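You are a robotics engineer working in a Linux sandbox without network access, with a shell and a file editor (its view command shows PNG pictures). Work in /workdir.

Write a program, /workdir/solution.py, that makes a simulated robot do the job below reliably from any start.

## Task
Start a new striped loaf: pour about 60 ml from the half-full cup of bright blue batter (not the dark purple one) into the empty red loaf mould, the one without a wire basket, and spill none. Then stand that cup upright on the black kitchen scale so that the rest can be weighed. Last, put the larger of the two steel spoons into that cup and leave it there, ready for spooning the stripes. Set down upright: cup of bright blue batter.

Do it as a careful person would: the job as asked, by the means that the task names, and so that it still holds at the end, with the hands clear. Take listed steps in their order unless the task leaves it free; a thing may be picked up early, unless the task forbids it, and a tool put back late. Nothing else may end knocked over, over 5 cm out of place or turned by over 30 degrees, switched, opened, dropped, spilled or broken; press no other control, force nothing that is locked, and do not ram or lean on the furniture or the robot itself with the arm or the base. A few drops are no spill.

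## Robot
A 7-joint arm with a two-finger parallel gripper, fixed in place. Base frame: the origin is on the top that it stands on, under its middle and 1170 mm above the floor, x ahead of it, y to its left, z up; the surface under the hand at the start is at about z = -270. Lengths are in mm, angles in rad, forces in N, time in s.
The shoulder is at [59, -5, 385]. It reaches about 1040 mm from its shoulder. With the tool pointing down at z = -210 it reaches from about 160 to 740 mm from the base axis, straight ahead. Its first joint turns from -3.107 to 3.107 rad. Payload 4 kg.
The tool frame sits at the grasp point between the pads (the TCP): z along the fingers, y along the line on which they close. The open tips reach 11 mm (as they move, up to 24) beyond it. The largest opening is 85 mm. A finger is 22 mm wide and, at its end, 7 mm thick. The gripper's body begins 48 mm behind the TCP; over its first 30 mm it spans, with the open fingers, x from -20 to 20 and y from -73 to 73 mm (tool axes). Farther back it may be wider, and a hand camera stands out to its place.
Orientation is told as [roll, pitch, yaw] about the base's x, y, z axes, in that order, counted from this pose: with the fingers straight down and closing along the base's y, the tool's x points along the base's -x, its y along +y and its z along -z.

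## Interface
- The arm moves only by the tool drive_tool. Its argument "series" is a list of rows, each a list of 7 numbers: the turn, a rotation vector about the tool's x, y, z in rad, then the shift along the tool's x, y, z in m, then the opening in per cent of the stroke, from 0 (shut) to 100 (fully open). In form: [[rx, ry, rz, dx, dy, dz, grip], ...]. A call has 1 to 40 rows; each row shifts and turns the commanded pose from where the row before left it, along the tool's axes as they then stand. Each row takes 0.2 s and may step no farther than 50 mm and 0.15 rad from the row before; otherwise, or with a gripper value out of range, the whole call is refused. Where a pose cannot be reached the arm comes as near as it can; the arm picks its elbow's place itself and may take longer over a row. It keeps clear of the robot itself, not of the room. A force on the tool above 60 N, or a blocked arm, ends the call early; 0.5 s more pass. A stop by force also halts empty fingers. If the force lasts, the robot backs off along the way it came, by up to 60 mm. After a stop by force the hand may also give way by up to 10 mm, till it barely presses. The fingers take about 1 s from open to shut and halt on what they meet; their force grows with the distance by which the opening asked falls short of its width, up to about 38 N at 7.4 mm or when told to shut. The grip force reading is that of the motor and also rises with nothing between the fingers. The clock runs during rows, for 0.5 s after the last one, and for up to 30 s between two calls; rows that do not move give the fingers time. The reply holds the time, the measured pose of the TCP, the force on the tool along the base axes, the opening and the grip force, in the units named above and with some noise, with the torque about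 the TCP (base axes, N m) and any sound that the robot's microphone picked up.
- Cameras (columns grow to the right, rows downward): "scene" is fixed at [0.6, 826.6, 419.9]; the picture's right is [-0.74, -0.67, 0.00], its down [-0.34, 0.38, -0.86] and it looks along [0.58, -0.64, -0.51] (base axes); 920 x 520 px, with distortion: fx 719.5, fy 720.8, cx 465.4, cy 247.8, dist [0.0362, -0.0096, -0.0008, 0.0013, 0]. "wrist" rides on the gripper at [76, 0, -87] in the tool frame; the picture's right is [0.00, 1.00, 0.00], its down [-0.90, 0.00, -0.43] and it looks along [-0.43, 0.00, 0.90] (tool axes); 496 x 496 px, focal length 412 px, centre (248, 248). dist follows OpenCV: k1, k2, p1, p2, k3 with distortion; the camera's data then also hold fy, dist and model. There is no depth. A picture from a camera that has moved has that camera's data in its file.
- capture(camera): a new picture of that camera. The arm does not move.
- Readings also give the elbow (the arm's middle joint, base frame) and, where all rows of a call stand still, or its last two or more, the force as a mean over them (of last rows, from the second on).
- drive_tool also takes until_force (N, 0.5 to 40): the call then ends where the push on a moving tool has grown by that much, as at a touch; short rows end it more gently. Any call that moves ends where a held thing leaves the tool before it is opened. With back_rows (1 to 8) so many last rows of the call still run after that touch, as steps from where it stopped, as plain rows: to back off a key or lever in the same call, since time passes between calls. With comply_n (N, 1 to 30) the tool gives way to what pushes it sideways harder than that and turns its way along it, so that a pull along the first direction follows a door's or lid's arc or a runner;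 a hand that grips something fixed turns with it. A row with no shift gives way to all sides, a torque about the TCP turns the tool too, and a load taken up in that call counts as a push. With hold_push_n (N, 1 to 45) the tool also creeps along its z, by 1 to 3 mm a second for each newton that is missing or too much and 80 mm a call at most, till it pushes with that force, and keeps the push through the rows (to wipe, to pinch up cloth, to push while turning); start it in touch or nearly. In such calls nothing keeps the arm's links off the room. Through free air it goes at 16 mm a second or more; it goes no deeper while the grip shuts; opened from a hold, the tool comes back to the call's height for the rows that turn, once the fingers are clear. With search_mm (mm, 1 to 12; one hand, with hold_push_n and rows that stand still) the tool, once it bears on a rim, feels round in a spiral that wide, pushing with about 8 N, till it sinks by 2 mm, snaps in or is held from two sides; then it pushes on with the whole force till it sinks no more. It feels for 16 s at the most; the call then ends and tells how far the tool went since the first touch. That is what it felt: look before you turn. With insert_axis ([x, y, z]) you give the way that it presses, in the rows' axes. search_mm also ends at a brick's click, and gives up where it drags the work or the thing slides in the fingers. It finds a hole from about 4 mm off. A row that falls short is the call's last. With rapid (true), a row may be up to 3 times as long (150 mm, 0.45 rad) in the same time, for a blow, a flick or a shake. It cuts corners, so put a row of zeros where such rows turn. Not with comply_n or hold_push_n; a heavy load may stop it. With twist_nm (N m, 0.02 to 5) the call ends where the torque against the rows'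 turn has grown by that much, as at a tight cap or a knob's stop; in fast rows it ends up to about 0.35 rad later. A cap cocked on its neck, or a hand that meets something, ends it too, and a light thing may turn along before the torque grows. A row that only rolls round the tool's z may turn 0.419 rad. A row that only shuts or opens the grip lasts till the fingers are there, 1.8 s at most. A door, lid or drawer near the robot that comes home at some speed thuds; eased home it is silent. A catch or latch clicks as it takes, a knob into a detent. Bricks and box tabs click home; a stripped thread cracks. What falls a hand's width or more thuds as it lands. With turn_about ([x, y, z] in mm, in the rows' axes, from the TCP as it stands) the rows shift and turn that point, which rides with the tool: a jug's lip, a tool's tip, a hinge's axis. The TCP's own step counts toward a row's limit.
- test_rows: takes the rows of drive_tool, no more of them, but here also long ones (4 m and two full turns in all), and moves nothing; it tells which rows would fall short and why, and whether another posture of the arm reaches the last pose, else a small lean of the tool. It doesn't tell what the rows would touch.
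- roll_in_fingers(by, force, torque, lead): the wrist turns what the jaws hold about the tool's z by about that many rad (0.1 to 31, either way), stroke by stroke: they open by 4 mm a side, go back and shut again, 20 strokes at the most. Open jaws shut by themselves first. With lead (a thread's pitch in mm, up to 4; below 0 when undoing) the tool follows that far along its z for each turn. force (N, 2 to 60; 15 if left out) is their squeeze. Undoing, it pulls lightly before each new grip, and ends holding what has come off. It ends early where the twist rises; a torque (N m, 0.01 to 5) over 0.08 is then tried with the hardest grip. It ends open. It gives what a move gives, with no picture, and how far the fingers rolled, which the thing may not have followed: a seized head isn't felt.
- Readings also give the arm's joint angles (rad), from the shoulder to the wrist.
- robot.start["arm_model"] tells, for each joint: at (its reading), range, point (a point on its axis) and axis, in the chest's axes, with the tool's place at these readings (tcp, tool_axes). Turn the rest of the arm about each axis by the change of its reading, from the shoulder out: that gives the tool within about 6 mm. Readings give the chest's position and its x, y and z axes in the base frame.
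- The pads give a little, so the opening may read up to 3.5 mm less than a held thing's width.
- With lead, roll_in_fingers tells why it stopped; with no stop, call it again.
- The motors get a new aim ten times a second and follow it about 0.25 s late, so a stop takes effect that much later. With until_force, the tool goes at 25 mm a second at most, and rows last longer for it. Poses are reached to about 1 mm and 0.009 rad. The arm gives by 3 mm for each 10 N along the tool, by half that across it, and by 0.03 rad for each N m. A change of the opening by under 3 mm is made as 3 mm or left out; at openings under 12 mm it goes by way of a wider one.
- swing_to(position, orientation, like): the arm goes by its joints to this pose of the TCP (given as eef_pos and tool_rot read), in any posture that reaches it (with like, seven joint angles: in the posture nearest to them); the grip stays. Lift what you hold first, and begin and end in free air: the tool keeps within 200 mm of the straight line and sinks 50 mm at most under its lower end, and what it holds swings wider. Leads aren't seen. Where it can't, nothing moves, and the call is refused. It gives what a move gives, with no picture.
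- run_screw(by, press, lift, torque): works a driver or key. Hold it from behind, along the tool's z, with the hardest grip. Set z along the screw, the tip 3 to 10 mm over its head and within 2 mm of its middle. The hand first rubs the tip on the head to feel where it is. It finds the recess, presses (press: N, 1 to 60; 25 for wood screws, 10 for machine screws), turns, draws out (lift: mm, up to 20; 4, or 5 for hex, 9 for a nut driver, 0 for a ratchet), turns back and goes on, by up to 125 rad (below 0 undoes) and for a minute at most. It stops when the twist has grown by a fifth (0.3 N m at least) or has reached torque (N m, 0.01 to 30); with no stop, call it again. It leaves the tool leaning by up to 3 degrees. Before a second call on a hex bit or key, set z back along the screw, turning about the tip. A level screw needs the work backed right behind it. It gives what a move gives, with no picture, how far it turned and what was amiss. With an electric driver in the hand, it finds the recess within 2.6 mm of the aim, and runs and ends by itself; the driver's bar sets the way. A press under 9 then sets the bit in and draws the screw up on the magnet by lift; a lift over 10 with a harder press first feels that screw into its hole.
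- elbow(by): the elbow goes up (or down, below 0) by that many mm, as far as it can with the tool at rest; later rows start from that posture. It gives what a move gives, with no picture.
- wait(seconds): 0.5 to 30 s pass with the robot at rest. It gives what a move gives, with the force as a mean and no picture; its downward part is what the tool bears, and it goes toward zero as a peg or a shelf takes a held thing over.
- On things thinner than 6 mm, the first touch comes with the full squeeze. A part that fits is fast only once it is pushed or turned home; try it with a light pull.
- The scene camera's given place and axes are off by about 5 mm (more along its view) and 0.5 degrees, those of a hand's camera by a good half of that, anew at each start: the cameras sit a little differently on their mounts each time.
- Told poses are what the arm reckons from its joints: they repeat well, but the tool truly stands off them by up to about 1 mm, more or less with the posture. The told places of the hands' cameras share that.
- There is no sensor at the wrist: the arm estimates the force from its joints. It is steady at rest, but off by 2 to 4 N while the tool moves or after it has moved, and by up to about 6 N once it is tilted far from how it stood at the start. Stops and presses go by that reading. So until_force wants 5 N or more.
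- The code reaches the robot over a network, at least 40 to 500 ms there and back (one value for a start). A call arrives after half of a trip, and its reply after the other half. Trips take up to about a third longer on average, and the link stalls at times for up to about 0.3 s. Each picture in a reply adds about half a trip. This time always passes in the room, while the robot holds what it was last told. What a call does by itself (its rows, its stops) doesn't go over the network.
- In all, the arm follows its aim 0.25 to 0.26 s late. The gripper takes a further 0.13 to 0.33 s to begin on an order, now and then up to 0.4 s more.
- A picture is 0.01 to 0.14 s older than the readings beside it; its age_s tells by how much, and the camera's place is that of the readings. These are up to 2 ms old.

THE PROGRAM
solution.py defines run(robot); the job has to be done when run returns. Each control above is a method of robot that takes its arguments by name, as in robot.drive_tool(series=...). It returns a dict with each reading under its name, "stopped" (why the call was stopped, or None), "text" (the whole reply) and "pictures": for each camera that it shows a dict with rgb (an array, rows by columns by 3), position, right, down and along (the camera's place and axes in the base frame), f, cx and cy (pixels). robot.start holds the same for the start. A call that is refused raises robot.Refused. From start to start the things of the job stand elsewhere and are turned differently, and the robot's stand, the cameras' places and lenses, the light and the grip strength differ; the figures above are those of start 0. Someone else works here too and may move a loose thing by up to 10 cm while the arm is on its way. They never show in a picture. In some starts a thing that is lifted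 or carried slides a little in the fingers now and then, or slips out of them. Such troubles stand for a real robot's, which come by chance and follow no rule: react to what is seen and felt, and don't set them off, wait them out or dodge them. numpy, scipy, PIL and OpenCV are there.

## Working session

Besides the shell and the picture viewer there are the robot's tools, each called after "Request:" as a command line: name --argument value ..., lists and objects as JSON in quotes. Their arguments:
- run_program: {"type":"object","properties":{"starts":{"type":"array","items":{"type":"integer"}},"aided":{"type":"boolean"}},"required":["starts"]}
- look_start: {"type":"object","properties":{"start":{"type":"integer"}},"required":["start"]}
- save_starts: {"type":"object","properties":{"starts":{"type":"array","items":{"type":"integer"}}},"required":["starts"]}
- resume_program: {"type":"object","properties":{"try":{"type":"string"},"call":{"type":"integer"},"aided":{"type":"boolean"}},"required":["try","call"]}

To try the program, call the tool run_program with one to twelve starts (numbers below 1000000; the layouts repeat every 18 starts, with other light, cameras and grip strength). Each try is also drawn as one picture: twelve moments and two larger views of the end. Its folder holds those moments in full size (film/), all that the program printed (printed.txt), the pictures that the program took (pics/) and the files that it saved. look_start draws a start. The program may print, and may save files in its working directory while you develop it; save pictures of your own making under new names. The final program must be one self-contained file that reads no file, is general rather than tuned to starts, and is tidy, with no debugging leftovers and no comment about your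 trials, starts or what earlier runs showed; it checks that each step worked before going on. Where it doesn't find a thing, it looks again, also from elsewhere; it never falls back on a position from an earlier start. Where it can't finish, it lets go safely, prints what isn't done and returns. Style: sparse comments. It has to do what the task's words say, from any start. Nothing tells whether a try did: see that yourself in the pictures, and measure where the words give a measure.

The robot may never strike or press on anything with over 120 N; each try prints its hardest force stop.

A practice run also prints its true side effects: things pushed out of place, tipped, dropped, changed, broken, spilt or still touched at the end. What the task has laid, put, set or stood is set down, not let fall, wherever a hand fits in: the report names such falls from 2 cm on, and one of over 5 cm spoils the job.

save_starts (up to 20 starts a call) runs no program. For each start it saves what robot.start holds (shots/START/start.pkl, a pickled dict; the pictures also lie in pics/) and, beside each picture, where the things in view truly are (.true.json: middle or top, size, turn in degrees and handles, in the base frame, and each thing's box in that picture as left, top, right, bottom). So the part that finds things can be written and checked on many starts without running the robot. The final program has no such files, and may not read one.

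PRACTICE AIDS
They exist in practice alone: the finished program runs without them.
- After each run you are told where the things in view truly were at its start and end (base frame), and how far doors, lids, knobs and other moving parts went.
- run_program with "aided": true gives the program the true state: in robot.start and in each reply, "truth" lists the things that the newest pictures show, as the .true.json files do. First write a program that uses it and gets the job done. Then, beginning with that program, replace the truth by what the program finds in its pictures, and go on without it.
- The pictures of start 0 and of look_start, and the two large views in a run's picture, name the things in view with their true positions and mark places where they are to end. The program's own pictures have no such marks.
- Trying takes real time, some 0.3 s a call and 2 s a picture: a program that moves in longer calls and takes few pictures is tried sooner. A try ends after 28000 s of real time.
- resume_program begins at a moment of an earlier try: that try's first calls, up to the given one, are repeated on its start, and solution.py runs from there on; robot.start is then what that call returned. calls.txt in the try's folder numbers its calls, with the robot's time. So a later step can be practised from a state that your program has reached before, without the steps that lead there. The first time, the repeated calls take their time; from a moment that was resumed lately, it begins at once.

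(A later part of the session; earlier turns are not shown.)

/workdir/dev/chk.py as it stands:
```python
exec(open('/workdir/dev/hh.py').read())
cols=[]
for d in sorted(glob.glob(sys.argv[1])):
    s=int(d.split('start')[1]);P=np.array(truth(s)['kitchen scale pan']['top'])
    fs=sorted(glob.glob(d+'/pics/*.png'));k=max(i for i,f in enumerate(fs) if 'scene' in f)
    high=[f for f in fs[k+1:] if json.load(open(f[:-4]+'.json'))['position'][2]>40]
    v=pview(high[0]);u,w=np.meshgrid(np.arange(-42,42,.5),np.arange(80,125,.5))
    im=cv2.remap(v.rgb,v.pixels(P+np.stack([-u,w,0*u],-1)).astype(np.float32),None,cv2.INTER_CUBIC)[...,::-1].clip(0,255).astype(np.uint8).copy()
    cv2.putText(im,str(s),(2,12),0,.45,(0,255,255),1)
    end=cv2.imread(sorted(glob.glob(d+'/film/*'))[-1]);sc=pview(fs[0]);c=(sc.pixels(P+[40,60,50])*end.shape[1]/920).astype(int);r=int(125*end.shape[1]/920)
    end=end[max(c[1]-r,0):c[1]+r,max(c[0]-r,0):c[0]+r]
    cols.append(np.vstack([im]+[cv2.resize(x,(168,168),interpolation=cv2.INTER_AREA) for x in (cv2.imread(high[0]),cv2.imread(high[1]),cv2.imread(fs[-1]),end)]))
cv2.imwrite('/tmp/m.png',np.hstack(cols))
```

Request:
run_program --starts '[172,173,174,175,176,177,178,179,180,181,182,183]'

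```text
start 172: the program ran to its end; ended at 213 s after 114 calls; force stops 0; side effects: none; picture: runs/063_start172/film.png
truly, at the start (base frame, mm): cup of blue batter middle [500.0, 370.0, -220.0], turned 180.0 degrees; empty loaf mould middle [733.0, 296.0, -222.0], turned -1.0 degrees; kitchen scale pan top [420.0, 182.0, -251.0], turned 180.0 degrees; spoon middle [592.0, 503.0, -261.0], turned 13.0 degrees; kitchen scale tare button middle [365.0, 286.0, -251.0], slid to -0.0 (shut 0.0, open 2.0); kitchen scale middle [420.0, 200.0, -260.0], turned 180.0 degrees; lid middle [390.0, 20.0, -161.0], turned 170.0 degrees; rainbow soap loaf middle [750.0, 134.0, -218.0]; wire basket middle [752.0, 135.0, -213.0], turned -169.0 degrees; teaspoon middle [485.0, 79.0, -263.0], turned -99.0 degrees
truly, at the end (base frame, mm): cup of blue batter middle [420.0, 183.0, -201.0], turned 136.0 degrees; empty loaf mould middle [733.0, 296.0, -222.0], turned -1.0 degrees; kitchen scale pan top [420.0, 182.0, -251.0], turned 180.0 degrees; spoon middle [448.0, 162.0, -163.0], turned 142.0 degrees; lid middle [390.0, 20.0, -161.0], turned 170.0 degrees; kitchen scale middle [420.0, 200.0, -260.0], turned 180.0 degrees; kitchen scale tare button middle [365.0, 286.0, -251.0], slid to -0.0 (shut 0.0, open 2.0); bottle of patchouli oil middle [390.0, 20.0, -213.0], turned 170.0 degrees; teaspoon middle [485.0, 79.0, -263.0], turned -100.0 degrees; swirl stick middle [275.0, 220.0, -267.0], turned -89.0 degrees; empty mixing cup middle [175.0, 280.0, -220.0], turned 180.0 degrees; alcohol spray trigger middle [454.0, -150.0, -90.0], turned to -0.0 degrees (shut 0.0, open 20.0); alcohol spray middle [428.0, -135.0, -158.0], turned 150.0 degrees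; wire basket middle [752.0, 135.0, -213.0], turned -169.0 degrees; rainbow soap loaf middle [750.0, 134.0, -218.0]; kitchen roll middle [280.0, -150.0, -155.0], turned 180.0 degrees
truly, parts that move: kitchen scale tare button slides from 0 (shut) to 2 (open) mm: -0 at the start, -0 to -0 on the way, -0 at the end; microwave door turns from 0 (shut) to 100 (open) degrees: 0 at the start, 0 to 0 on the way, 0 at the end; microwave timer dial turns from 0 (shut) to 300 (open) degrees: 0 at the start, 0 to 0 on the way, 0 at the end; alcohol spray trigger turns from 0 (shut) to 20 (open) degrees: -0 at the start, -0 to -0 on the way, -0 at the end
Done.

start 173: the program ran to its end; ended at 337 s after 174 calls; force stops 0; side effects: none; picture: runs/063_start173/film.png
truly, at the start (base frame, mm): cup of blue batter middle [332.0, 374.0, -220.0], turned -10.0 degrees; empty loaf mould middle [630.0, 331.0, -222.0], turned 171.0 degrees; kitchen scale pan top [370.0, 182.0, -251.0], turned 180.0 degrees; spoon middle [387.0, 516.0, -261.0], turned -1.0 degrees; kitchen scale tare button middle [315.0, 286.0, -251.0], slid to -0.0 (shut 0.0, open 2.0); kitchen scale middle [370.0, 200.0, -260.0], turned 180.0 degrees
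truly, at the end (base frame, mm): cup of blue batter middle [384.0, 177.0, -201.0], turned -49.0 degrees; empty loaf mould middle [630.0, 331.0, -222.0], turned 171.0 degrees; kitchen scale pan top [370.0, 182.0, -251.0], turned 180.0 degrees; spoon middle [411.0, 160.0, -165.0], turned 148.0 degrees; kitchen scale tare button middle [315.0, 286.0, -251.0], slid to -0.0 (shut 0.0, open 2.0); lid middle [340.0, 20.0, -161.0], turned 170.0 degrees; empty mixing cup middle [125.0, 280.0, -220.0], turned 180.0 degrees; swirl stick middle [225.0, 220.0, -267.0], turned -89.0 degrees; kitchen scale middle [370.0, 200.0, -260.0], turned 180.0 degrees; bottle of patchouli oil middle [340.0, 20.0, -213.0], turned 170.0 degrees; microwave door middle [-34.0, 142.0, -129.0], turned to 0.0 degrees (shut 0.0, open 100.0); teaspoon middle [435.0, 79.0, -263.0], turned -100.0 degrees; alcohol spray trigger middle [404.0, -150.0, -90.0], turned to -0.0 degrees (shut 0.0, open 20.0); sponge middle [-40.0, 295.0, -254.0]; kitchen roll middle [230.0, -150.0, -155.0], turned 180.0 degrees; alcohol spray middle [378.0, -135.0, -158.0], turned 150.0 degrees
truly, parts that move: kitchen scale tare button slides from 0 (shut) to 2 (open) mm: -0 at the start, -0 to -0 on the way, -0 at the end; microwave door turns from 0 (shut) to 100 (open) degrees: 0 at the start, 0 to 0 on the way, 0 at the end; microwave power dial turns from 0 (shut) to 180 (open) degrees: 180 at the start, 180 to 180 on the way, 180 at the end; alcohol spray trigger turns from 0 (shut) to 20 (open) degrees: -0 at the start, -0 to -0 on the way, -0 at the end
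Trying again: the arm was stopped: stopped in row 5: the held thing left the tool; the commanded pose is now the measured one.
Trying again: the cup is no longer where it stood.
Done.

start 174: the program ran to its end; ended at 264 s after 130 calls; force stops 0; side effects: none; picture: runs/063_start174/film.png
truly, at the start (base frame, mm): cup of blue batter middle [387.0, 384.0, -220.0], turned -157.0 degrees; empty loaf mould middle [723.0, 378.0, -222.0], turned -17.0 degrees; kitchen scale pan top [420.0, 182.0, -251.0], turned 180.0 degrees; spoon middle [541.0, 535.0, -261.0], turned -2.0 degrees; empty mixing cup middle [175.0, 280.0, -220.0], turned 180.0 degrees; kitchen scale tare button middle [365.0, 286.0, -251.0], slid to -0.0 (shut 0.0, open 2.0); swirl stick middle [275.0, 220.0, -267.0], turned -89.0 degrees
truly, at the end (base frame, mm): cup of blue batter middle [419.0, 188.0, -201.0], turned 167.0 degrees; empty loaf mould middle [723.0, 378.0, -222.0], turned -17.0 degrees; kitchen scale pan top [420.0, 182.0, -251.0], turned 180.0 degrees; spoon middle [439.0, 159.0, -163.0], turned 127.0 degrees; lid middle [390.0, 20.0, -161.0], turned 170.0 degrees; kitchen scale middle [420.0, 200.0, -260.0], turned 180.0 degrees; kitchen scale tare button middle [365.0, 286.0, -251.0], slid to -0.0 (shut 0.0, open 2.0); bottle of patchouli oil middle [390.0, 20.0, -213.0], turned 170.0 degrees; teaspoon middle [485.0, 79.0, -263.0], turned -100.0 degrees; swirl stick middle [275.0, 220.0, -267.0], turned -89.0 degrees; empty mixing cup middle [175.0, 280.0, -220.0], turned 180.0 degrees; alcohol spray trigger middle [454.0, -150.0, -90.0], turned to -0.0 degrees (shut 0.0, open 20.0); alcohol spray middle [428.0, -135.0, -158.0], turned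 150.0 degrees; kitchen roll middle [280.0, -150.0, -155.0], turned 180.0 degrees; wire basket middle [752.0, 135.0, -213.0], turned -169.0 degrees; rainbow soap loaf middle [750.0, 134.0, -218.0]
truly, parts that move: kitchen scale tare button slides from 0 (shut) to 2 (open) mm: -0 at the start, -0 to -0 on the way, -0 at the end; microwave door turns from 0 (shut) to 100 (open) degrees: 0 at the start, 0 to 0 on the way, 0 at the end; microwave power dial turns from 0 (shut) to 180 (open) degrees: 180 at the start, 180 to 180 on the way, 180 at the end; microwave timer dial turns from 0 (shut) to 300 (open) degrees: 0 at the start, 0 to 0 on the way, 0 at the end; alcohol spray trigger turns from 0 (shut) to 20 (open) degrees: -0 at the start, -0 to -0 on the way, -0 at the end
Trying again: the spoon is no longer where it lay.
Done.

start 175: the program ran to its end; ended at 274 s after 141 calls; force stops 0; side effects: none; picture: runs/063_start175/film.png
truly, at the start (base frame, mm): cup of blue batter middle [452.0, 382.0, -220.0], turned 77.0 degrees; empty loaf mould middle [747.0, 318.0, -222.0], turned -8.0 degrees; kitchen scale pan top [420.0, 182.0, -251.0], turned 180.0 degrees; spoon middle [497.0, 532.0, -261.0], turned -138.0 degrees; empty mixing cup middle [175.0, 280.0, -220.0], turned 180.0 degrees; kitchen scale tare button middle [365.0, 286.0, -251.0], slid to -0.0 (shut 0.0, open 2.0); microwave door middle [16.0, 142.0, -129.0], turned to 0.0 degrees (shut 0.0, open 100.0); swirl stick middle [275.0, 220.0, -267.0], turned -89.0 degrees
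truly, at the end (base frame, mm): cup of blue batter middle [421.0, 186.0, -201.0], turned 32.0 degrees; empty loaf mould middle [747.0, 318.0, -222.0], turned -8.0 degrees; kitchen scale pan top [420.0, 182.0, -251.0], turned 180.0 degrees; spoon middle [447.0, 164.0, -163.0], turned 142.0 degrees; lid middle [390.0, 20.0, -161.0], turned 170.0 degrees; kitchen scale middle [420.0, 200.0, -260.0], turned 180.0 degrees; kitchen scale tare button middle [365.0, 286.0, -251.0], slid to -0.0 (shut 0.0, open 2.0); bottle of patchouli oil middle [390.0, 20.0, -213.0], turned 170.0 degrees; teaspoon middle [485.0, 79.0, -263.0], turned -100.0 degrees; swirl stick middle [275.0, 220.0, -267.0], turned -89.0 degrees; empty mixing cup middle [175.0, 280.0, -220.0], turned 180.0 degrees; alcohol spray trigger middle [454.0, -150.0, -90.0], turned to -0.0 degrees (shut 0.0, open 20.0); alcohol spray middle [428.0, -135.0, -158.0], turned 150.0 degrees; wire basket middle [752.0, 135.0, -213.0], turned -169.0 degrees; kitchen roll middle [280.0, -150.0, -155.0], turned 180.0 degrees; rainbow soap loaf middle [750.0, 134.0, -218.0]
truly, parts that move: kitchen scale tare button slides from 0 (shut) to 2 (open) mm: -0 at the start, -0 to -0 on the way, -0 at the end; microwave door turns from 0 (shut) to 100 (open) degrees: 0 at the start, 0 to 0 on the way, 0 at the end; microwave power dial turns from 0 (shut) to 180 (open) degrees: 180 at the start, 180 to 180 on the way, 180 at the end; microwave timer dial turns from 0 (shut) to 300 (open) degrees: 0 at the start, 0 to 0 on the way, 0 at the end; top right drawer unit drawer slides from 0 (shut) to 475 (open) mm: 0 at the start, 0 to 0 on the way, 0 at the end; alcohol spray trigger turns from 0 (shut) to 20 (open) degrees: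 -0 at the start, -0 to -0 on the way, -0 at the end; right bench cupboard door turns from 0 (shut) to 108 (open) degrees: 0 at the start, 0 to 0 on the way, 0 at the end
Done.

start 176: the program ran to its end; ended at 298 s after 123 calls; force stops 0; side effects: none; picture: runs/063_start176/film.png
truly, at the start (base frame, mm): cup of blue batter middle [396.0, 384.0, -220.0], turned 46.0 degrees; empty loaf mould middle [750.0, 370.0, -222.0], turned 180.0 degrees; kitchen scale pan top [420.0, 182.0, -251.0], turned 180.0 degrees; spoon middle [513.0, 437.0, -261.0], turned 86.0 degrees; rainbow soap loaf middle [750.0, 134.0, -218.0]; wire basket middle [752.0, 135.0, -213.0], turned -169.0 degrees; loaf mould middle [750.0, 135.0, -217.0], turned -169.0 degrees; cup of green batter middle [880.0, 10.0, -220.0], turned 180.0 degrees; cup of purple batter middle [780.0, -115.0, -220.0], turned -165.0 degrees; cup of orange batter middle [675.0, -100.0, -220.0], turned 170.0 degrees; alcohol spray trigger middle [454.0, -150.0, -90.0], turned to -0.0 degrees (shut 0.0, open 20.0); cup of yellow batter middle [570.0, -125.0, -220.0], turned -175.0 degrees; cup of red batter middle [985.0, -120.0, -220.0], turned -150.0 degrees
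truly, at the end (base frame, mm): cup of blue batter middle [424.0, 187.0, -201.0], turned 10.0 degrees; empty loaf mould middle [750.0, 370.0, -222.0], turned 180.0 degrees; kitchen scale pan top [420.0, 182.0, -251.0], turned 180.0 degrees; spoon middle [448.0, 166.0, -165.0], turned 142.0 degrees; lid middle [390.0, 20.0, -161.0], turned 170.0 degrees; kitchen scale middle [420.0, 200.0, -260.0], turned 180.0 degrees; kitchen scale tare button middle [365.0, 286.0, -251.0], slid to -0.0 (shut 0.0, open 2.0); bottle of patchouli oil middle [390.0, 20.0, -213.0], turned 170.0 degrees; teaspoon middle [485.0, 79.0, -263.0], turned -100.0 degrees; swirl stick middle [275.0, 220.0, -267.0], turned -89.0 degrees; empty mixing cup middle [175.0, 280.0, -220.0], turned 180.0 degrees; alcohol spray middle [428.0, -135.0, -158.0], turned 150.0 degrees; wire basket middle [752.0, 135.0, -213.0], turned -169.0 degrees; rainbow soap loaf middle [750.0, 134.0, -218.0]; kitchen roll middle [280.0, -150.0, -155.0], turned 180.0 degrees; loaf mould middle [750.0, 135.0, -217.0], turned -169.0 degrees
truly, parts that move: alcohol spray trigger turns from 0 (shut) to 20 (open) degrees: -0 at the start, -0 to -0 on the way, -0 at the end; kitchen scale tare button slides from 0 (shut) to 2 (open) mm: -0 at the start, -0 to -0 on the way, -0 at the end; microwave door turns from 0 (shut) to 100 (open) degrees: 0 at the start, 0 to 0 on the way, 0 at the end; microwave turntable turns from 0 (shut) to 90 (open) degrees: 0 at the start, 0 to 0 on the way, 0 at the end
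Done.

start 177: the program ran to its end; ended at 283 s after 136 calls; force stops 0; side effects: none; picture: runs/063_start177/film.png
truly, at the start (base frame, mm): cup of blue batter middle [500.0, 370.0, -220.0], turned 180.0 degrees; empty loaf mould middle [717.0, 359.0, -222.0], turned 178.0 degrees; kitchen scale pan top [420.0, 182.0, -251.0], turned 180.0 degrees; spoon middle [530.0, 564.0, -261.0], turned -23.0 degrees; lid middle [390.0, 20.0, -161.0], turned 170.0 degrees; alcohol spray trigger middle [454.0, -150.0, -90.0], turned to -0.0 degrees (shut 0.0, open 20.0); bottle of patchouli oil middle [390.0, 20.0, -213.0], turned 170.0 degrees; alcohol spray middle [428.0, -135.0, -158.0], turned 150.0 degrees; kitchen scale middle [420.0, 200.0, -260.0], turned 180.0 degrees; teaspoon middle [485.0, 79.0, -263.0], turned -99.0 degrees; kitchen roll middle [280.0, -150.0, -155.0], turned 180.0 degrees; microwave plug middle [355.0, -241.0, -100.0], turned 180.0 degrees; kitchen scale tare button middle [365.0, 286.0, -251.0], slid to -0.0 (shut 0.0, open 2.0); cup of yellow batter middle [570.0, -125.0, -220.0], turned -175.0 degrees; swirl stick middle [275.0, 220.0, -267.0], turned -89.0 degrees
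truly, at the end (base frame, mm): cup of blue batter middle [418.0, 185.0, -201.0], turned 136.0 degrees; empty loaf mould middle [717.0, 359.0, -222.0], turned 178.0 degrees; kitchen scale pan top [420.0, 182.0, -251.0], turned 180.0 degrees; spoon middle [448.0, 168.0, -162.0], turned 149.0 degrees; lid middle [390.0, 20.0, -161.0], turned 170.0 degrees; kitchen scale middle [420.0, 200.0, -260.0], turned 180.0 degrees; kitchen scale tare button middle [365.0, 286.0, -251.0], slid to -0.0 (shut 0.0, open 2.0); bottle of patchouli oil middle [390.0, 20.0, -213.0], turned 170.0 degrees; teaspoon middle [485.0, 79.0, -263.0], turned -100.0 degrees; swirl stick middle [275.0, 220.0, -267.0], turned -89.0 degrees; empty mixing cup middle [175.0, 280.0, -220.0], turned 180.0 degrees; alcohol spray trigger middle [454.0, -150.0, -90.0], turned to -0.0 degrees (shut 0.0, open 20.0); alcohol spray middle [428.0, -135.0, -158.0], turned 150.0 degrees; wire basket middle [752.0, 135.0, -213.0], turned -169.0 degrees; rainbow soap loaf middle [750.0, 134.0, -218.0]; kitchen roll middle [280.0, -150.0, -155.0], turned 180.0 degrees
truly, parts that move: alcohol spray trigger turns from 0 (shut) to 20 (open) degrees: -0 at the start, -0 to -0 on the way, -0 at the end; kitchen scale tare button slides from 0 (shut) to 2 (open) mm: -0 at the start, -0 to -0 on the way, -0 at the end; microwave door turns from 0 (shut) to 100 (open) degrees: 0 at the start, 0 to 0 on the way, 0 at the end; microwave power dial turns from 0 (shut) to 180 (open) degrees: 180 at the start, 180 to 180 on the way, 180 at the end; microwave timer dial turns from 0 (shut) to 300 (open) degrees: 0 at the start, 0 to 0 on the way, 0 at the end; top right drawer unit drawer slides from 0 (shut) to 475 (open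) mm: 0 at the start, 0 to 0 on the way, 0 at the end; right bench cupboard door turns from 0 (shut) to 108 (open) degrees: 0 at the start, 0 to 0 on the way, 0 at the end
Done.

start 178: the program ran to its end; ended at 312 s after 143 calls; force stops 0; side effects: none; picture: runs/063_start178/film.png
truly, at the start (base frame, mm): cup of blue batter middle [325.0, 376.0, -220.0], turned -165.0 degrees; empty loaf mould middle [684.0, 347.0, -222.0], turned 14.0 degrees; kitchen scale pan top [370.0, 182.0, -251.0], turned 180.0 degrees; spoon middle [663.0, 512.0, -261.0], turned -161.0 degrees; lid middle [340.0, 20.0, -161.0], turned 170.0 degrees; alcohol spray trigger middle [404.0, -150.0, -90.0], turned to -0.0 degrees (shut 0.0, open 20.0); bottle of patchouli oil middle [340.0, 20.0, -213.0], turned 170.0 degrees; kitchen scale middle [370.0, 200.0, -260.0], turned 180.0 degrees; alcohol spray middle [378.0, -135.0, -158.0], turned 150.0 degrees; teaspoon middle [435.0, 79.0, -263.0], turned -99.0 degrees; kitchen roll middle [230.0, -150.0, -155.0], turned 180.0 degrees; kitchen scale tare button middle [315.0, 286.0, -251.0], slid to -0.0 (shut 0.0, open 2.0); microwave plug middle [305.0, -241.0, -100.0], turned 180.0 degrees; swirl stick middle [225.0, 220.0, -267.0], turned -89.0 degrees; empty mixing cup middle [125.0, 280.0, -220.0], turned 180.0 degrees
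truly, at the end (base frame, mm): cup of blue batter middle [371.0, 186.0, -201.0], turned 172.0 degrees; empty loaf mould middle [684.0, 347.0, -222.0], turned 14.0 degrees; kitchen scale pan top [370.0, 182.0, -251.0], turned 180.0 degrees; spoon middle [394.0, 161.0, -163.0], turned 131.0 degrees; lid middle [340.0, 20.0, -161.0], turned 170.0 degrees; kitchen scale middle [370.0, 200.0, -260.0], turned 180.0 degrees; kitchen scale tare button middle [315.0, 286.0, -251.0], slid to -0.0 (shut 0.0, open 2.0); bottle of patchouli oil middle [340.0, 20.0, -213.0], turned 170.0 degrees; teaspoon middle [435.0, 79.0, -263.0], turned -100.0 degrees; swirl stick middle [225.0, 220.0, -267.0], turned -89.0 degrees; empty mixing cup middle [125.0, 280.0, -220.0], turned 180.0 degrees; alcohol spray trigger middle [404.0, -150.0, -90.0], turned to -0.0 degrees (shut 0.0, open 20.0); alcohol spray middle [378.0, -135.0, -158.0], turned 150.0 degrees; wire basket middle [702.0, 135.0, -213.0], turned -169.0 degrees; rainbow soap loaf middle [700.0, 134.0, -218.0]; kitchen roll middle [230.0, -150.0, -155.0], turned 180.0 degrees
truly, parts that move: alcohol spray trigger turns from 0 (shut) to 20 (open) degrees: -0 at the start, -0 to -0 on the way, -0 at the end; kitchen scale tare button slides from 0 (shut) to 2 (open) mm: -0 at the start, -0 to -0 on the way, -0 at the end; microwave door turns from 0 (shut) to 100 (open) degrees: 0 at the start, 0 to 0 on the way, 0 at the end
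Done.

start 179: the program ran to its end; ended at 295 s after 138 calls; force stops 0; side effects: none; picture: runs/063_start179/film.png
truly, at the start (base frame, mm): cup of blue batter middle [450.0, 370.0, -220.0], turned 180.0 degrees; empty loaf mould middle [684.0, 357.0, -222.0], turned -179.0 degrees; kitchen scale pan top [370.0, 182.0, -251.0], turned 180.0 degrees; spoon middle [589.0, 466.0, -261.0], turned -11.0 degrees; kitchen scale tare button middle [315.0, 286.0, -251.0], slid to -0.0 (shut 0.0, open 2.0); kitchen scale middle [370.0, 200.0, -260.0], turned 180.0 degrees; lid middle [340.0, 20.0, -161.0], turned 170.0 degrees; swirl stick middle [225.0, 220.0, -267.0], turned -89.0 degrees; empty mixing cup middle [125.0, 280.0, -220.0], turned 180.0 degrees; bottle of patchouli oil middle [340.0, 20.0, -213.0], turned 170.0 degrees
truly, at the end (base frame, mm): cup of blue batter middle [373.0, 189.0, -201.0], turned 131.0 degrees; empty loaf mould middle [684.0, 357.0, -222.0], turned -179.0 degrees; kitchen scale pan top [370.0, 182.0, -251.0], turned 180.0 degrees; spoon middle [395.0, 162.0, -163.0], turned 132.0 degrees; lid middle [340.0, 20.0, -161.0], turned 170.0 degrees; kitchen scale middle [370.0, 200.0, -260.0], turned 180.0 degrees; kitchen scale tare button middle [315.0, 286.0, -251.0], slid to -0.0 (shut 0.0, open 2.0); bottle of patchouli oil middle [340.0, 20.0, -213.0], turned 170.0 degrees; teaspoon middle [435.0, 79.0, -263.0], turned -100.0 degrees; swirl stick middle [225.0, 220.0, -267.0], turned -89.0 degrees; empty mixing cup middle [125.0, 280.0, -220.0], turned 180.0 degrees; alcohol spray trigger middle [404.0, -150.0, -90.0], turned to -0.0 degrees (shut 0.0, open 20.0); alcohol spray middle [378.0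, -135.0, -158.0], turned 150.0 degrees; wire basket middle [702.0, 135.0, -213.0], turned -169.0 degrees; rainbow soap loaf middle [700.0, 134.0, -218.0]; kitchen roll middle [230.0, -150.0, -155.0], turned 180.0 degrees
truly, parts that move: kitchen scale tare button slides from 0 (shut) to 2 (open) mm: -0 at the start, -0 to -0 on the way, -0 at the end; microwave door turns from 0 (shut) to 100 (open) degrees: 0 at the start, 0 to 0 on the way, 0 at the end; alcohol spray trigger turns from 0 (shut) to 20 (open) degrees: -0 at the start, -0 to -0 on the way, -0 at the end
Trying again: the spoon is no longer where it lay.
Done.

start 180: the program ran to its end; ended at 301 s after 162 calls; force stops 0; side effects: none; picture: runs/063_start180/film.png
truly, at the start (base frame, mm): cup of blue batter middle [441.0, 386.0, -220.0], turned -55.0 degrees; empty loaf mould middle [711.0, 326.0, -222.0], turned 172.0 degrees; kitchen scale pan top [420.0, 182.0, -251.0], turned 180.0 degrees; spoon middle [688.0, 529.0, -261.0], turned -154.0 degrees; kitchen scale tare button middle [365.0, 286.0, -251.0], slid to -0.0 (shut 0.0, open 2.0); empty mixing cup middle [175.0, 280.0, -220.0], turned 180.0 degrees; kitchen scale middle [420.0, 200.0, -260.0], turned 180.0 degrees; swirl stick middle [275.0, 220.0, -267.0], turned -89.0 degrees; lid middle [390.0, 20.0, -161.0], turned 170.0 degrees
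truly, at the end (base frame, mm): cup of blue batter middle [419.0, 187.0, -201.0], turned -95.0 degrees; empty loaf mould middle [711.0, 326.0, -222.0], turned 172.0 degrees; kitchen scale pan top [420.0, 182.0, -251.0], turned 180.0 degrees; spoon middle [446.0, 166.0, -163.0], turned 143.0 degrees; lid middle [390.0, 20.0, -161.0], turned 170.0 degrees; kitchen scale middle [420.0, 200.0, -260.0], turned 180.0 degrees; kitchen scale tare button middle [365.0, 286.0, -251.0], slid to -0.0 (shut 0.0, open 2.0); bottle of patchouli oil middle [390.0, 20.0, -213.0], turned 170.0 degrees; teaspoon middle [485.0, 79.0, -263.0], turned -100.0 degrees; swirl stick middle [275.0, 220.0, -267.0], turned -89.0 degrees; empty mixing cup middle [175.0, 280.0, -220.0], turned 180.0 degrees; alcohol spray trigger middle [454.0, -150.0, -90.0], turned to -0.0 degrees (shut 0.0, open 20.0); alcohol spray middle [428.0, -135.0, -158.0], turned 150.0 degrees; kitchen roll middle [280.0, -150.0, -155.0], turned 180.0 degrees; wire basket middle [752.0, 135.0, -213.0], turned -169.0 degrees; rainbow soap loaf middle [750.0, 134.0, -218.0]
truly, parts that move: kitchen scale tare button slides from 0 (shut) to 2 (open) mm: -0 at the start, -0 to -0 on the way, -0 at the end; microwave door turns from 0 (shut) to 100 (open) degrees: 0 at the start, 0 to 0 on the way, 0 at the end; microwave turntable turns from 0 (shut) to 90 (open) degrees: 0 at the start, 0 to 0 on the way, 0 at the end; alcohol spray trigger turns from 0 (shut) to 20 (open) degrees: -0 at the start, -0 to -0 on the way, -0 at the end
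Done.

start 181: the program ran to its end; ended at 323 s after 156 calls; force stops 0; side effects: none; picture: runs/063_start181/film.png
truly, at the start (base frame, mm): cup of blue batter middle [450.0, 420.0, -220.0], turned 180.0 degrees; empty loaf mould middle [700.0, 420.0, -222.0], turned 180.0 degrees; kitchen scale pan top [370.0, 232.0, -251.0], turned 180.0 degrees; spoon middle [460.0, 571.0, -261.0], turned -87.0 degrees; lid middle [340.0, 70.0, -161.0], turned 170.0 degrees; kitchen scale middle [370.0, 250.0, -260.0], turned 180.0 degrees; kitchen scale tare button middle [315.0, 336.0, -251.0], slid to -0.0 (shut 0.0, open 2.0); bottle of patchouli oil middle [340.0, 70.0, -213.0], turned 170.0 degrees; teaspoon middle [435.0, 130.0, -263.0], turned -99.0 degrees; swirl stick middle [225.0, 270.0, -267.0], turned -89.0 degrees; alcohol spray trigger middle [404.0, -100.0, -90.0], turned to -0.0 degrees (shut 0.0, open 20.0); empty mixing cup middle [125.0, 330.0, -220.0], turned 180.0 degrees
truly, at the end (base frame, mm): cup of blue batter middle [370.0, 239.0, -201.0], turned 129.0 degrees; empty loaf mould middle [700.0, 420.0, -222.0], turned -180.0 degrees; kitchen scale pan top [370.0, 232.0, -251.0], turned 180.0 degrees; spoon middle [401.0, 224.0, -163.0], turned 153.0 degrees; lid middle [340.0, 70.0, -161.0], turned 170.0 degrees; kitchen scale middle [370.0, 250.0, -260.0], turned 180.0 degrees; kitchen scale tare button middle [315.0, 336.0, -251.0], slid to -0.0 (shut 0.0, open 2.0); bottle of patchouli oil middle [340.0, 70.0, -213.0], turned 170.0 degrees; teaspoon middle [435.0, 129.0, -263.0], turned -100.0 degrees; swirl stick middle [225.0, 270.0, -267.0], turned -89.0 degrees; empty mixing cup middle [125.0, 330.0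, -220.0], turned 180.0 degrees; alcohol spray trigger middle [404.0, -100.0, -90.0], turned to -0.0 degrees (shut 0.0, open 20.0); alcohol spray middle [378.0, -85.0, -158.0], turned 150.0 degrees; wire basket middle [702.0, 186.0, -213.0], turned -169.0 degrees; rainbow soap loaf middle [700.0, 185.0, -218.0]; kitchen roll middle [230.0, -100.0, -155.0], turned 180.0 degrees
truly, parts that move: kitchen scale tare button slides from 0 (shut) to 2 (open) mm: -0 at the start, -0 to -0 on the way, -0 at the end; alcohol spray trigger turns from 0 (shut) to 20 (open) degrees: -0 at the start, -0 to -0 on the way, -0 at the end; microwave door turns from 0 (shut) to 100 (open) degrees: 0 at the start, 0 to 0 on the way, 0 at the end; microwave power dial turns from 0 (shut) to 180 (open) degrees: 180 at the start, 180 to 180 on the way, 180 at the end
Trying again: the spoon is no longer where it lay.
Done.

start 182: the program ran to its end; ended at 297 s after 146 calls; force stops 0; side effects: none; picture: runs/063_start182/film.png
truly, at the start (base frame, mm): cup of blue batter middle [500.0, 370.0, -220.0], turned 180.0 degrees; empty loaf mould middle [746.0, 334.0, -222.0], turned 171.0 degrees; kitchen scale pan top [420.0, 182.0, -251.0], turned 180.0 degrees; spoon middle [655.0, 520.0, -261.0], turned 16.0 degrees; kitchen scale tare button middle [365.0, 286.0, -251.0], slid to -0.0 (shut 0.0, open 2.0); empty mixing cup middle [175.0, 280.0, -220.0], turned 180.0 degrees
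truly, at the end (base frame, mm): cup of blue batter middle [418.0, 187.0, -201.0], turned 135.0 degrees; empty loaf mould middle [746.0, 334.0, -222.0], turned 171.0 degrees; kitchen scale pan top [420.0, 182.0, -251.0], turned 180.0 degrees; spoon middle [445.0, 166.0, -163.0], turned 144.0 degrees; lid middle [390.0, 20.0, -161.0], turned 170.0 degrees; kitchen scale middle [420.0, 200.0, -260.0], turned 180.0 degrees; kitchen scale tare button middle [365.0, 286.0, -251.0], slid to -0.0 (shut 0.0, open 2.0); bottle of patchouli oil middle [390.0, 20.0, -213.0], turned 170.0 degrees; teaspoon middle [485.0, 79.0, -263.0], turned -100.0 degrees; swirl stick middle [275.0, 220.0, -267.0], turned -89.0 degrees; empty mixing cup middle [175.0, 280.0, -220.0], turned 180.0 degrees; alcohol spray trigger middle [454.0, -150.0, -90.0], turned to -0.0 degrees (shut 0.0, open 20.0); alcohol spray middle [428.0, -135.0, -158.0], turned 150.0 degrees; kitchen roll middle [280.0, -150.0, -155.0], turned 180.0 degrees; wire basket middle [752.0, 135.0, -213.0], turned -169.0 degrees; rainbow soap loaf middle [750.0, 134.0, -218.0]
truly, parts that move: kitchen scale tare button slides from 0 (shut) to 2 (open) mm: -0 at the start, -0 to -0 on the way, -0 at the end; microwave door turns from 0 (shut) to 100 (open) degrees: 0 at the start, 0 to 0 on the way, 0 at the end; microwave power dial turns from 0 (shut) to 180 (open) degrees: 180 at the start, 180 to 180 on the way, 180 at the end; microwave timer dial turns from 0 (shut) to 300 (open) degrees: 0 at the start, 0 to 0 on the way, 0 at the end; top right drawer unit drawer slides from 0 (shut) to 475 (open) mm: 0 at the start, 0 to 0 on the way, 0 at the end; alcohol spray trigger turns from 0 (shut) to 20 (open) degrees: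 -0 at the start, -0 to -0 on the way, -0 at the end
Trying again: the arm was stopped: stopped in row 6: the held thing left the tool; the commanded pose is now the measured one.
Done.

start 183: the program ran to its end; ended at 281 s after 140 calls; force stops 0; side effects: none; picture: runs/063_start183/film.png
truly, at the start (base frame, mm): cup of blue batter middle [500.0, 370.0, -220.0], turned 180.0 degrees; empty loaf mould middle [719.0, 382.0, -222.0], turned -13.0 degrees; kitchen scale pan top [420.0, 182.0, -251.0], turned 180.0 degrees; spoon middle [631.0, 547.0, -261.0], turned 20.0 degrees; kitchen scale tare button middle [365.0, 286.0, -251.0], slid to -0.0 (shut 0.0, open 2.0); lid middle [390.0, 20.0, -161.0], turned 170.0 degrees; kitchen scale middle [420.0, 200.0, -260.0], turned 180.0 degrees; swirl stick middle [275.0, 220.0, -267.0], turned -89.0 degrees; bottle of patchouli oil middle [390.0, 20.0, -213.0], turned 170.0 degrees; teaspoon middle [485.0, 79.0, -263.0], turned -99.0 degrees; empty mixing cup middle [175.0, 280.0, -220.0], turned 180.0 degrees
truly, at the end (base frame, mm): cup of blue batter middle [420.0, 184.0, -201.0], turned 133.0 degrees; empty loaf mould middle [719.0, 382.0, -222.0], turned -13.0 degrees; kitchen scale pan top [420.0, 182.0, -251.0], turned 180.0 degrees; spoon middle [447.0, 164.0, -163.0], turned 143.0 degrees; lid middle [390.0, 20.0, -161.0], turned 170.0 degrees; kitchen scale middle [420.0, 200.0, -260.0], turned 180.0 degrees; kitchen scale tare button middle [365.0, 286.0, -251.0], slid to -0.0 (shut 0.0, open 2.0); bottle of patchouli oil middle [390.0, 20.0, -213.0], turned 170.0 degrees; teaspoon middle [485.0, 79.0, -263.0], turned -100.0 degrees; swirl stick middle [275.0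, 220.0, -267.0], turned -89.0 degrees; empty mixing cup middle [175.0, 280.0, -220.0], turned 180.0 degrees; alcohol spray trigger middle [454.0, -150.0, -90.0], turned to -0.0 degrees (shut 0.0, open 20.0); alcohol spray middle [428.0, -135.0, -158.0], turned 150.0 degrees; wire basket middle [752.0, 135.0, -213.0], turned -169.0 degrees; rainbow soap loaf middle [750.0, 134.0, -218.0]; kitchen roll middle [280.0, -150.0, -155.0], turned 180.0 degrees
truly, parts that move: kitchen scale tare button slides from 0 (shut) to 2 (open) mm: -0 at the start, -0 to -0 on the way, -0 at the end; microwave door turns from 0 (shut) to 100 (open) degrees: 0 at the start, 0 to 0 on the way, 0 at the end; microwave power dial turns from 0 (shut) to 180 (open) degrees: 180 at the start, 180 to 180 on the way, 180 at the end; microwave timer dial turns from 0 (shut) to 300 (open) degrees: 0 at the start, 0 to 0 on the way, 0 at the end; alcohol spray trigger turns from 0 (shut) to 20 (open) degrees: -0 at the start, -0 to -0 on the way, -0 at the end
Done.
```

```bash
cd /workdir; md5sum solution.py; python3 dev/chk.py 'runs/063*' && python3 -c "
import cv2,numpy as np
m=cv2.imread('/tmp/m.png');print(m.shape)"
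```

```text
ff2fa6e52d52cdfc423e832b01ec4860  solution.py
(762, 2016, 3)
```

View /tmp/m.png

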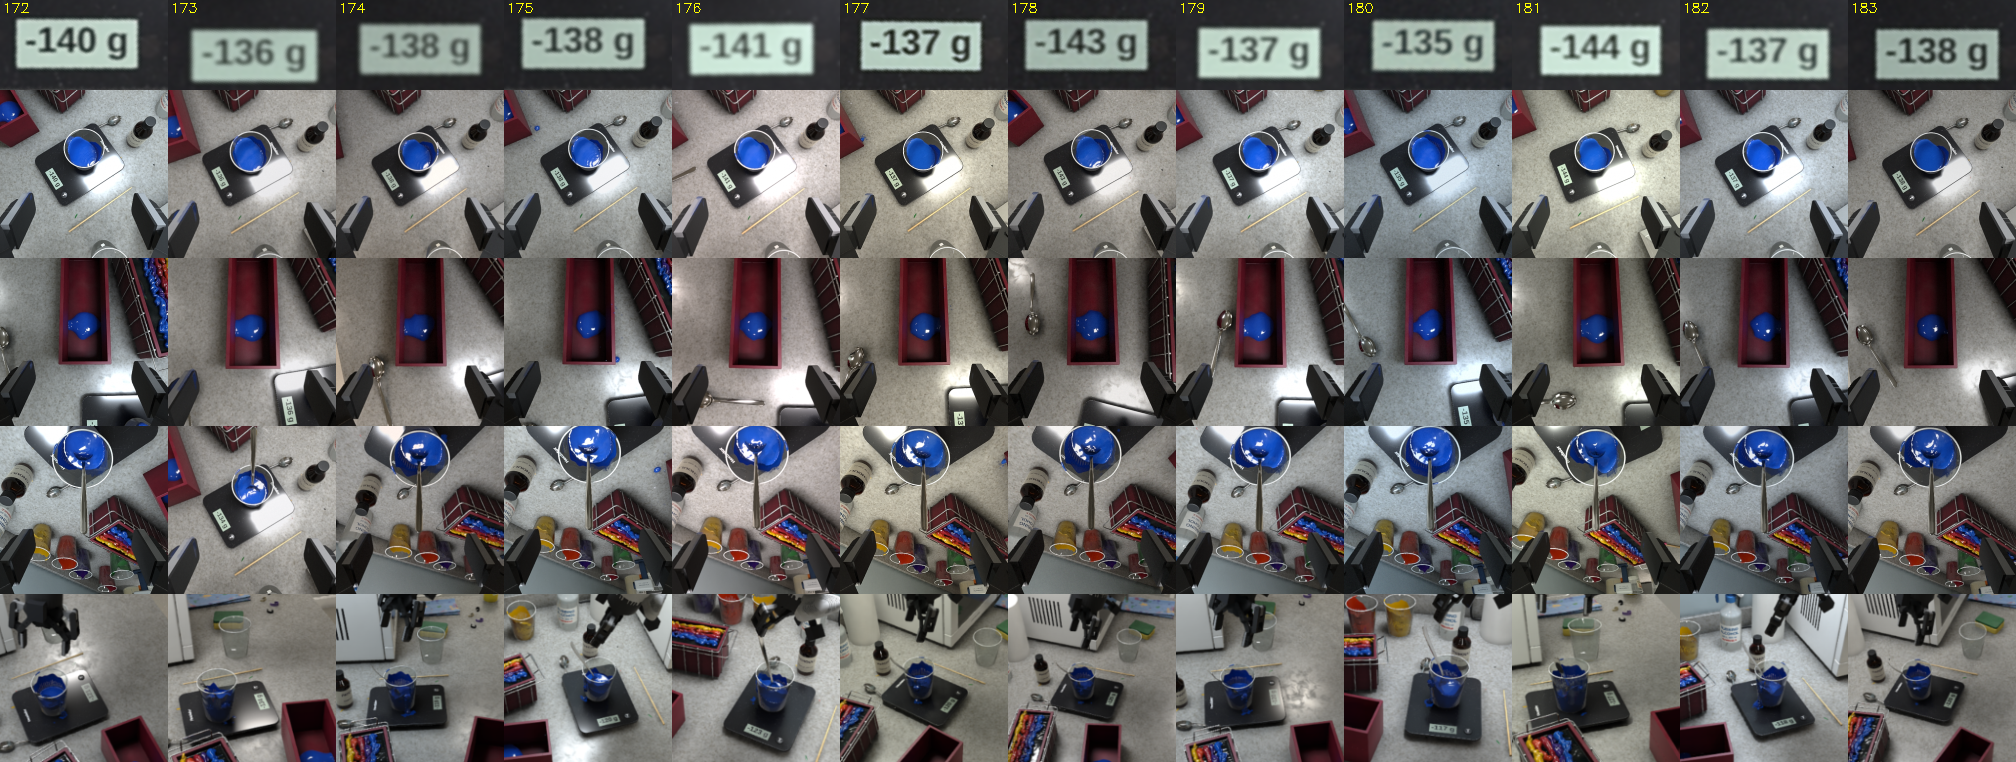

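```bash
cd /workdir; cat > /tmp/t3.py <<'E'
import cv2,glob,json,numpy as np
rows=[]
for s in (173,182,174,179,181):
    fs=sorted(glob.glob(f'/workdir/runs/063_start{s}/pics/*.png'));k=max(i for i,f in enumerate(fs) if 'scene' in f)
    fs=fs[k+4:][:12];ims=[]
    for f in fs:
        im=cv2.resize(cv2.imread(f),(165,165),interpolation=cv2.INTER_AREA);cv2.putText(im,f'{s}/'+f.split('/')[-1][:3],(3,14),0,.45,(0,255,255),1);ims.append(im)
    while len(ims)<12:ims.append(0*ims[0])
    rows.append(np.hstack(ims))
cv2.imwrite('/tmp/a.png',np.vstack(rows))
E
python3 /tmp/t3.py; grep -nE '#|open\(|print\(|import |truth|pickle' solution.py; wc -l solution.py; python3 -m pyflakes solution.py 2>&1 | head; cmp solution.py runs/063_start183/solution.py && echo same
```

```text
2:from contextlib import suppress
3:from functools import cache
4:from itertools import product
6:import cv2
7:import numpy as np
8:from scipy.ndimage import map_coordinates
9:from scipy.optimize import least_squares, minimize
10:from scipy.spatial.transform import Rotation
76:        # Where the first joint brings the upper arm too near the robot's own body.
627:# Half of the spoon's outline as it lies, from the handle's end to the bowl's tip: along, across, height.
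661:        # A pitch is hard to tell from a roll, so it has to earn its place.
943:# Grips: the place along the spoon, the hand's heading from that of the bowl, and its dip.
967:                # The edges of the scale and of the furniture look much like a handle.
1197:                print(f"Trying again: {setback}.")
1254:        print(f"Stopping: {trouble}.")
1258:    print(f"Not done: {'; '.join(undone)}." if undone else "Done.")
1258 solution.py
python3.13: No module named pyflakes
same
```

View /tmp/a.png

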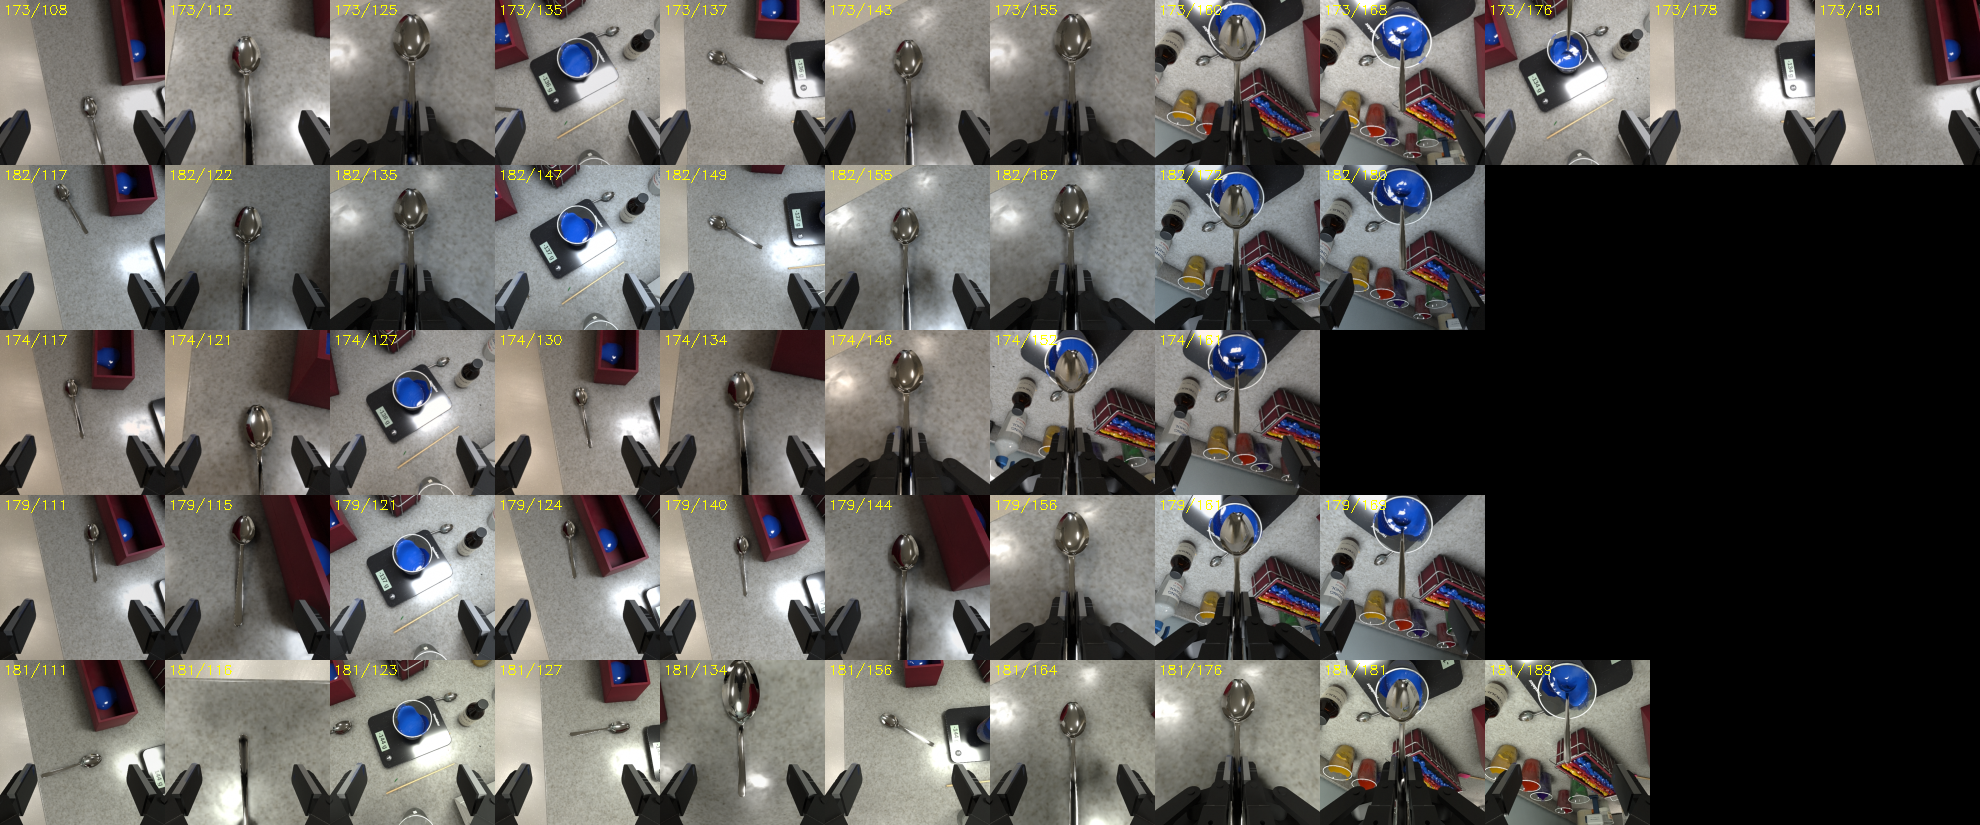

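```bash
cd /workdir; python3 dev/chk.py 'runs/062*'; python3 - <<'E'
import cv2,glob,numpy as np
d='/workdir/runs/063_start173/'
fs=sorted(glob.glob(d+'pics/*.png'))
ims=[cv2.imread(f) for f in (d+'pics/168_wrist.png',d+'pics/176_wrist.png',fs[-1])]
m=cv2.imread('/tmp/m.png');m=cv2.resize(m,(int(m.shape[1]*744/m.shape[0]),744))
cv2.imwrite('/tmp/a.png',np.hstack([cv2.resize(i,(744,744),interpolation=cv2.INTER_CUBIC) for i in ims[1:]]+[m]))
E
```

```text
(no output)
```

View /tmp/a.png

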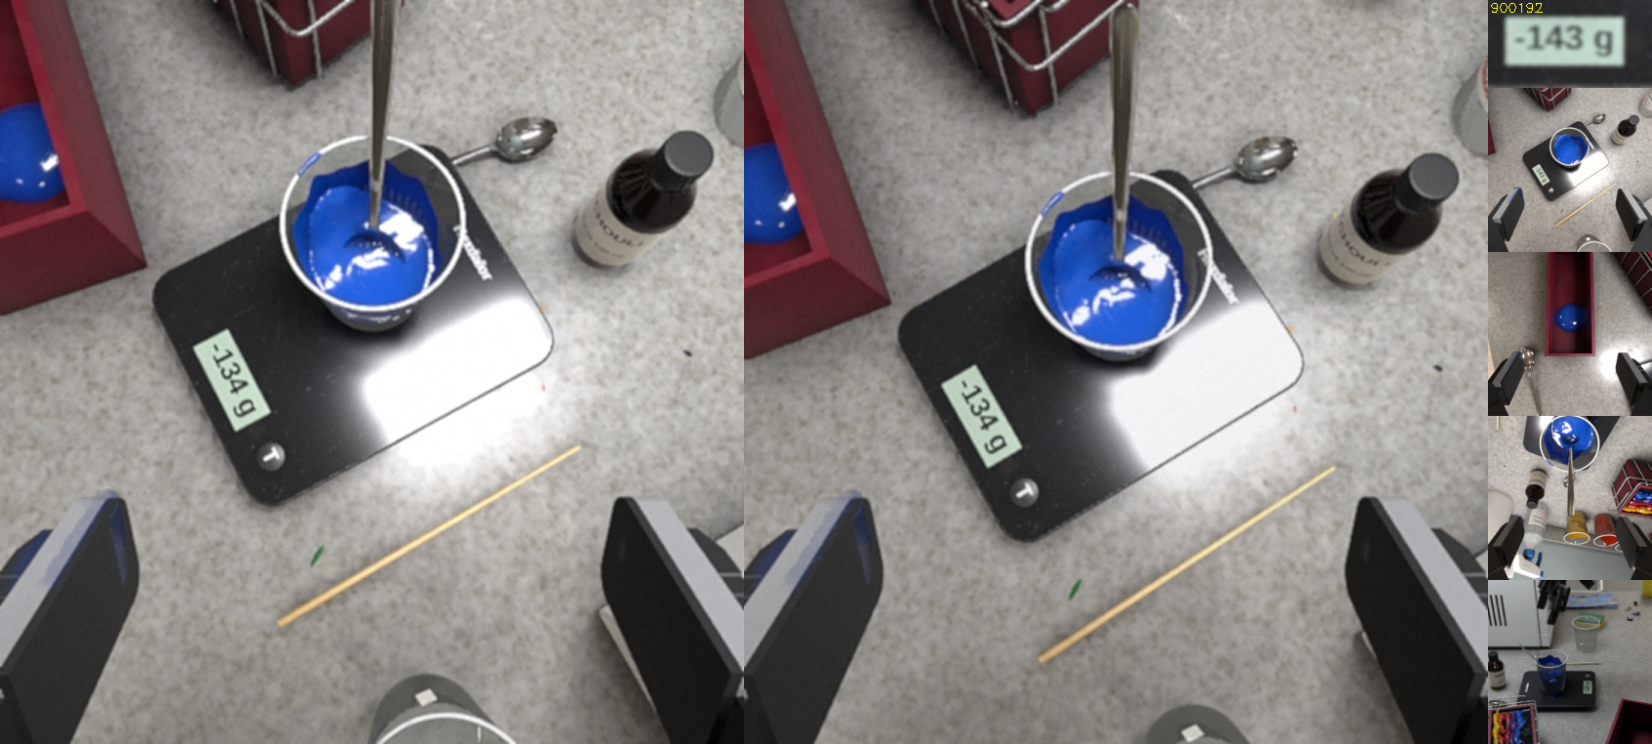

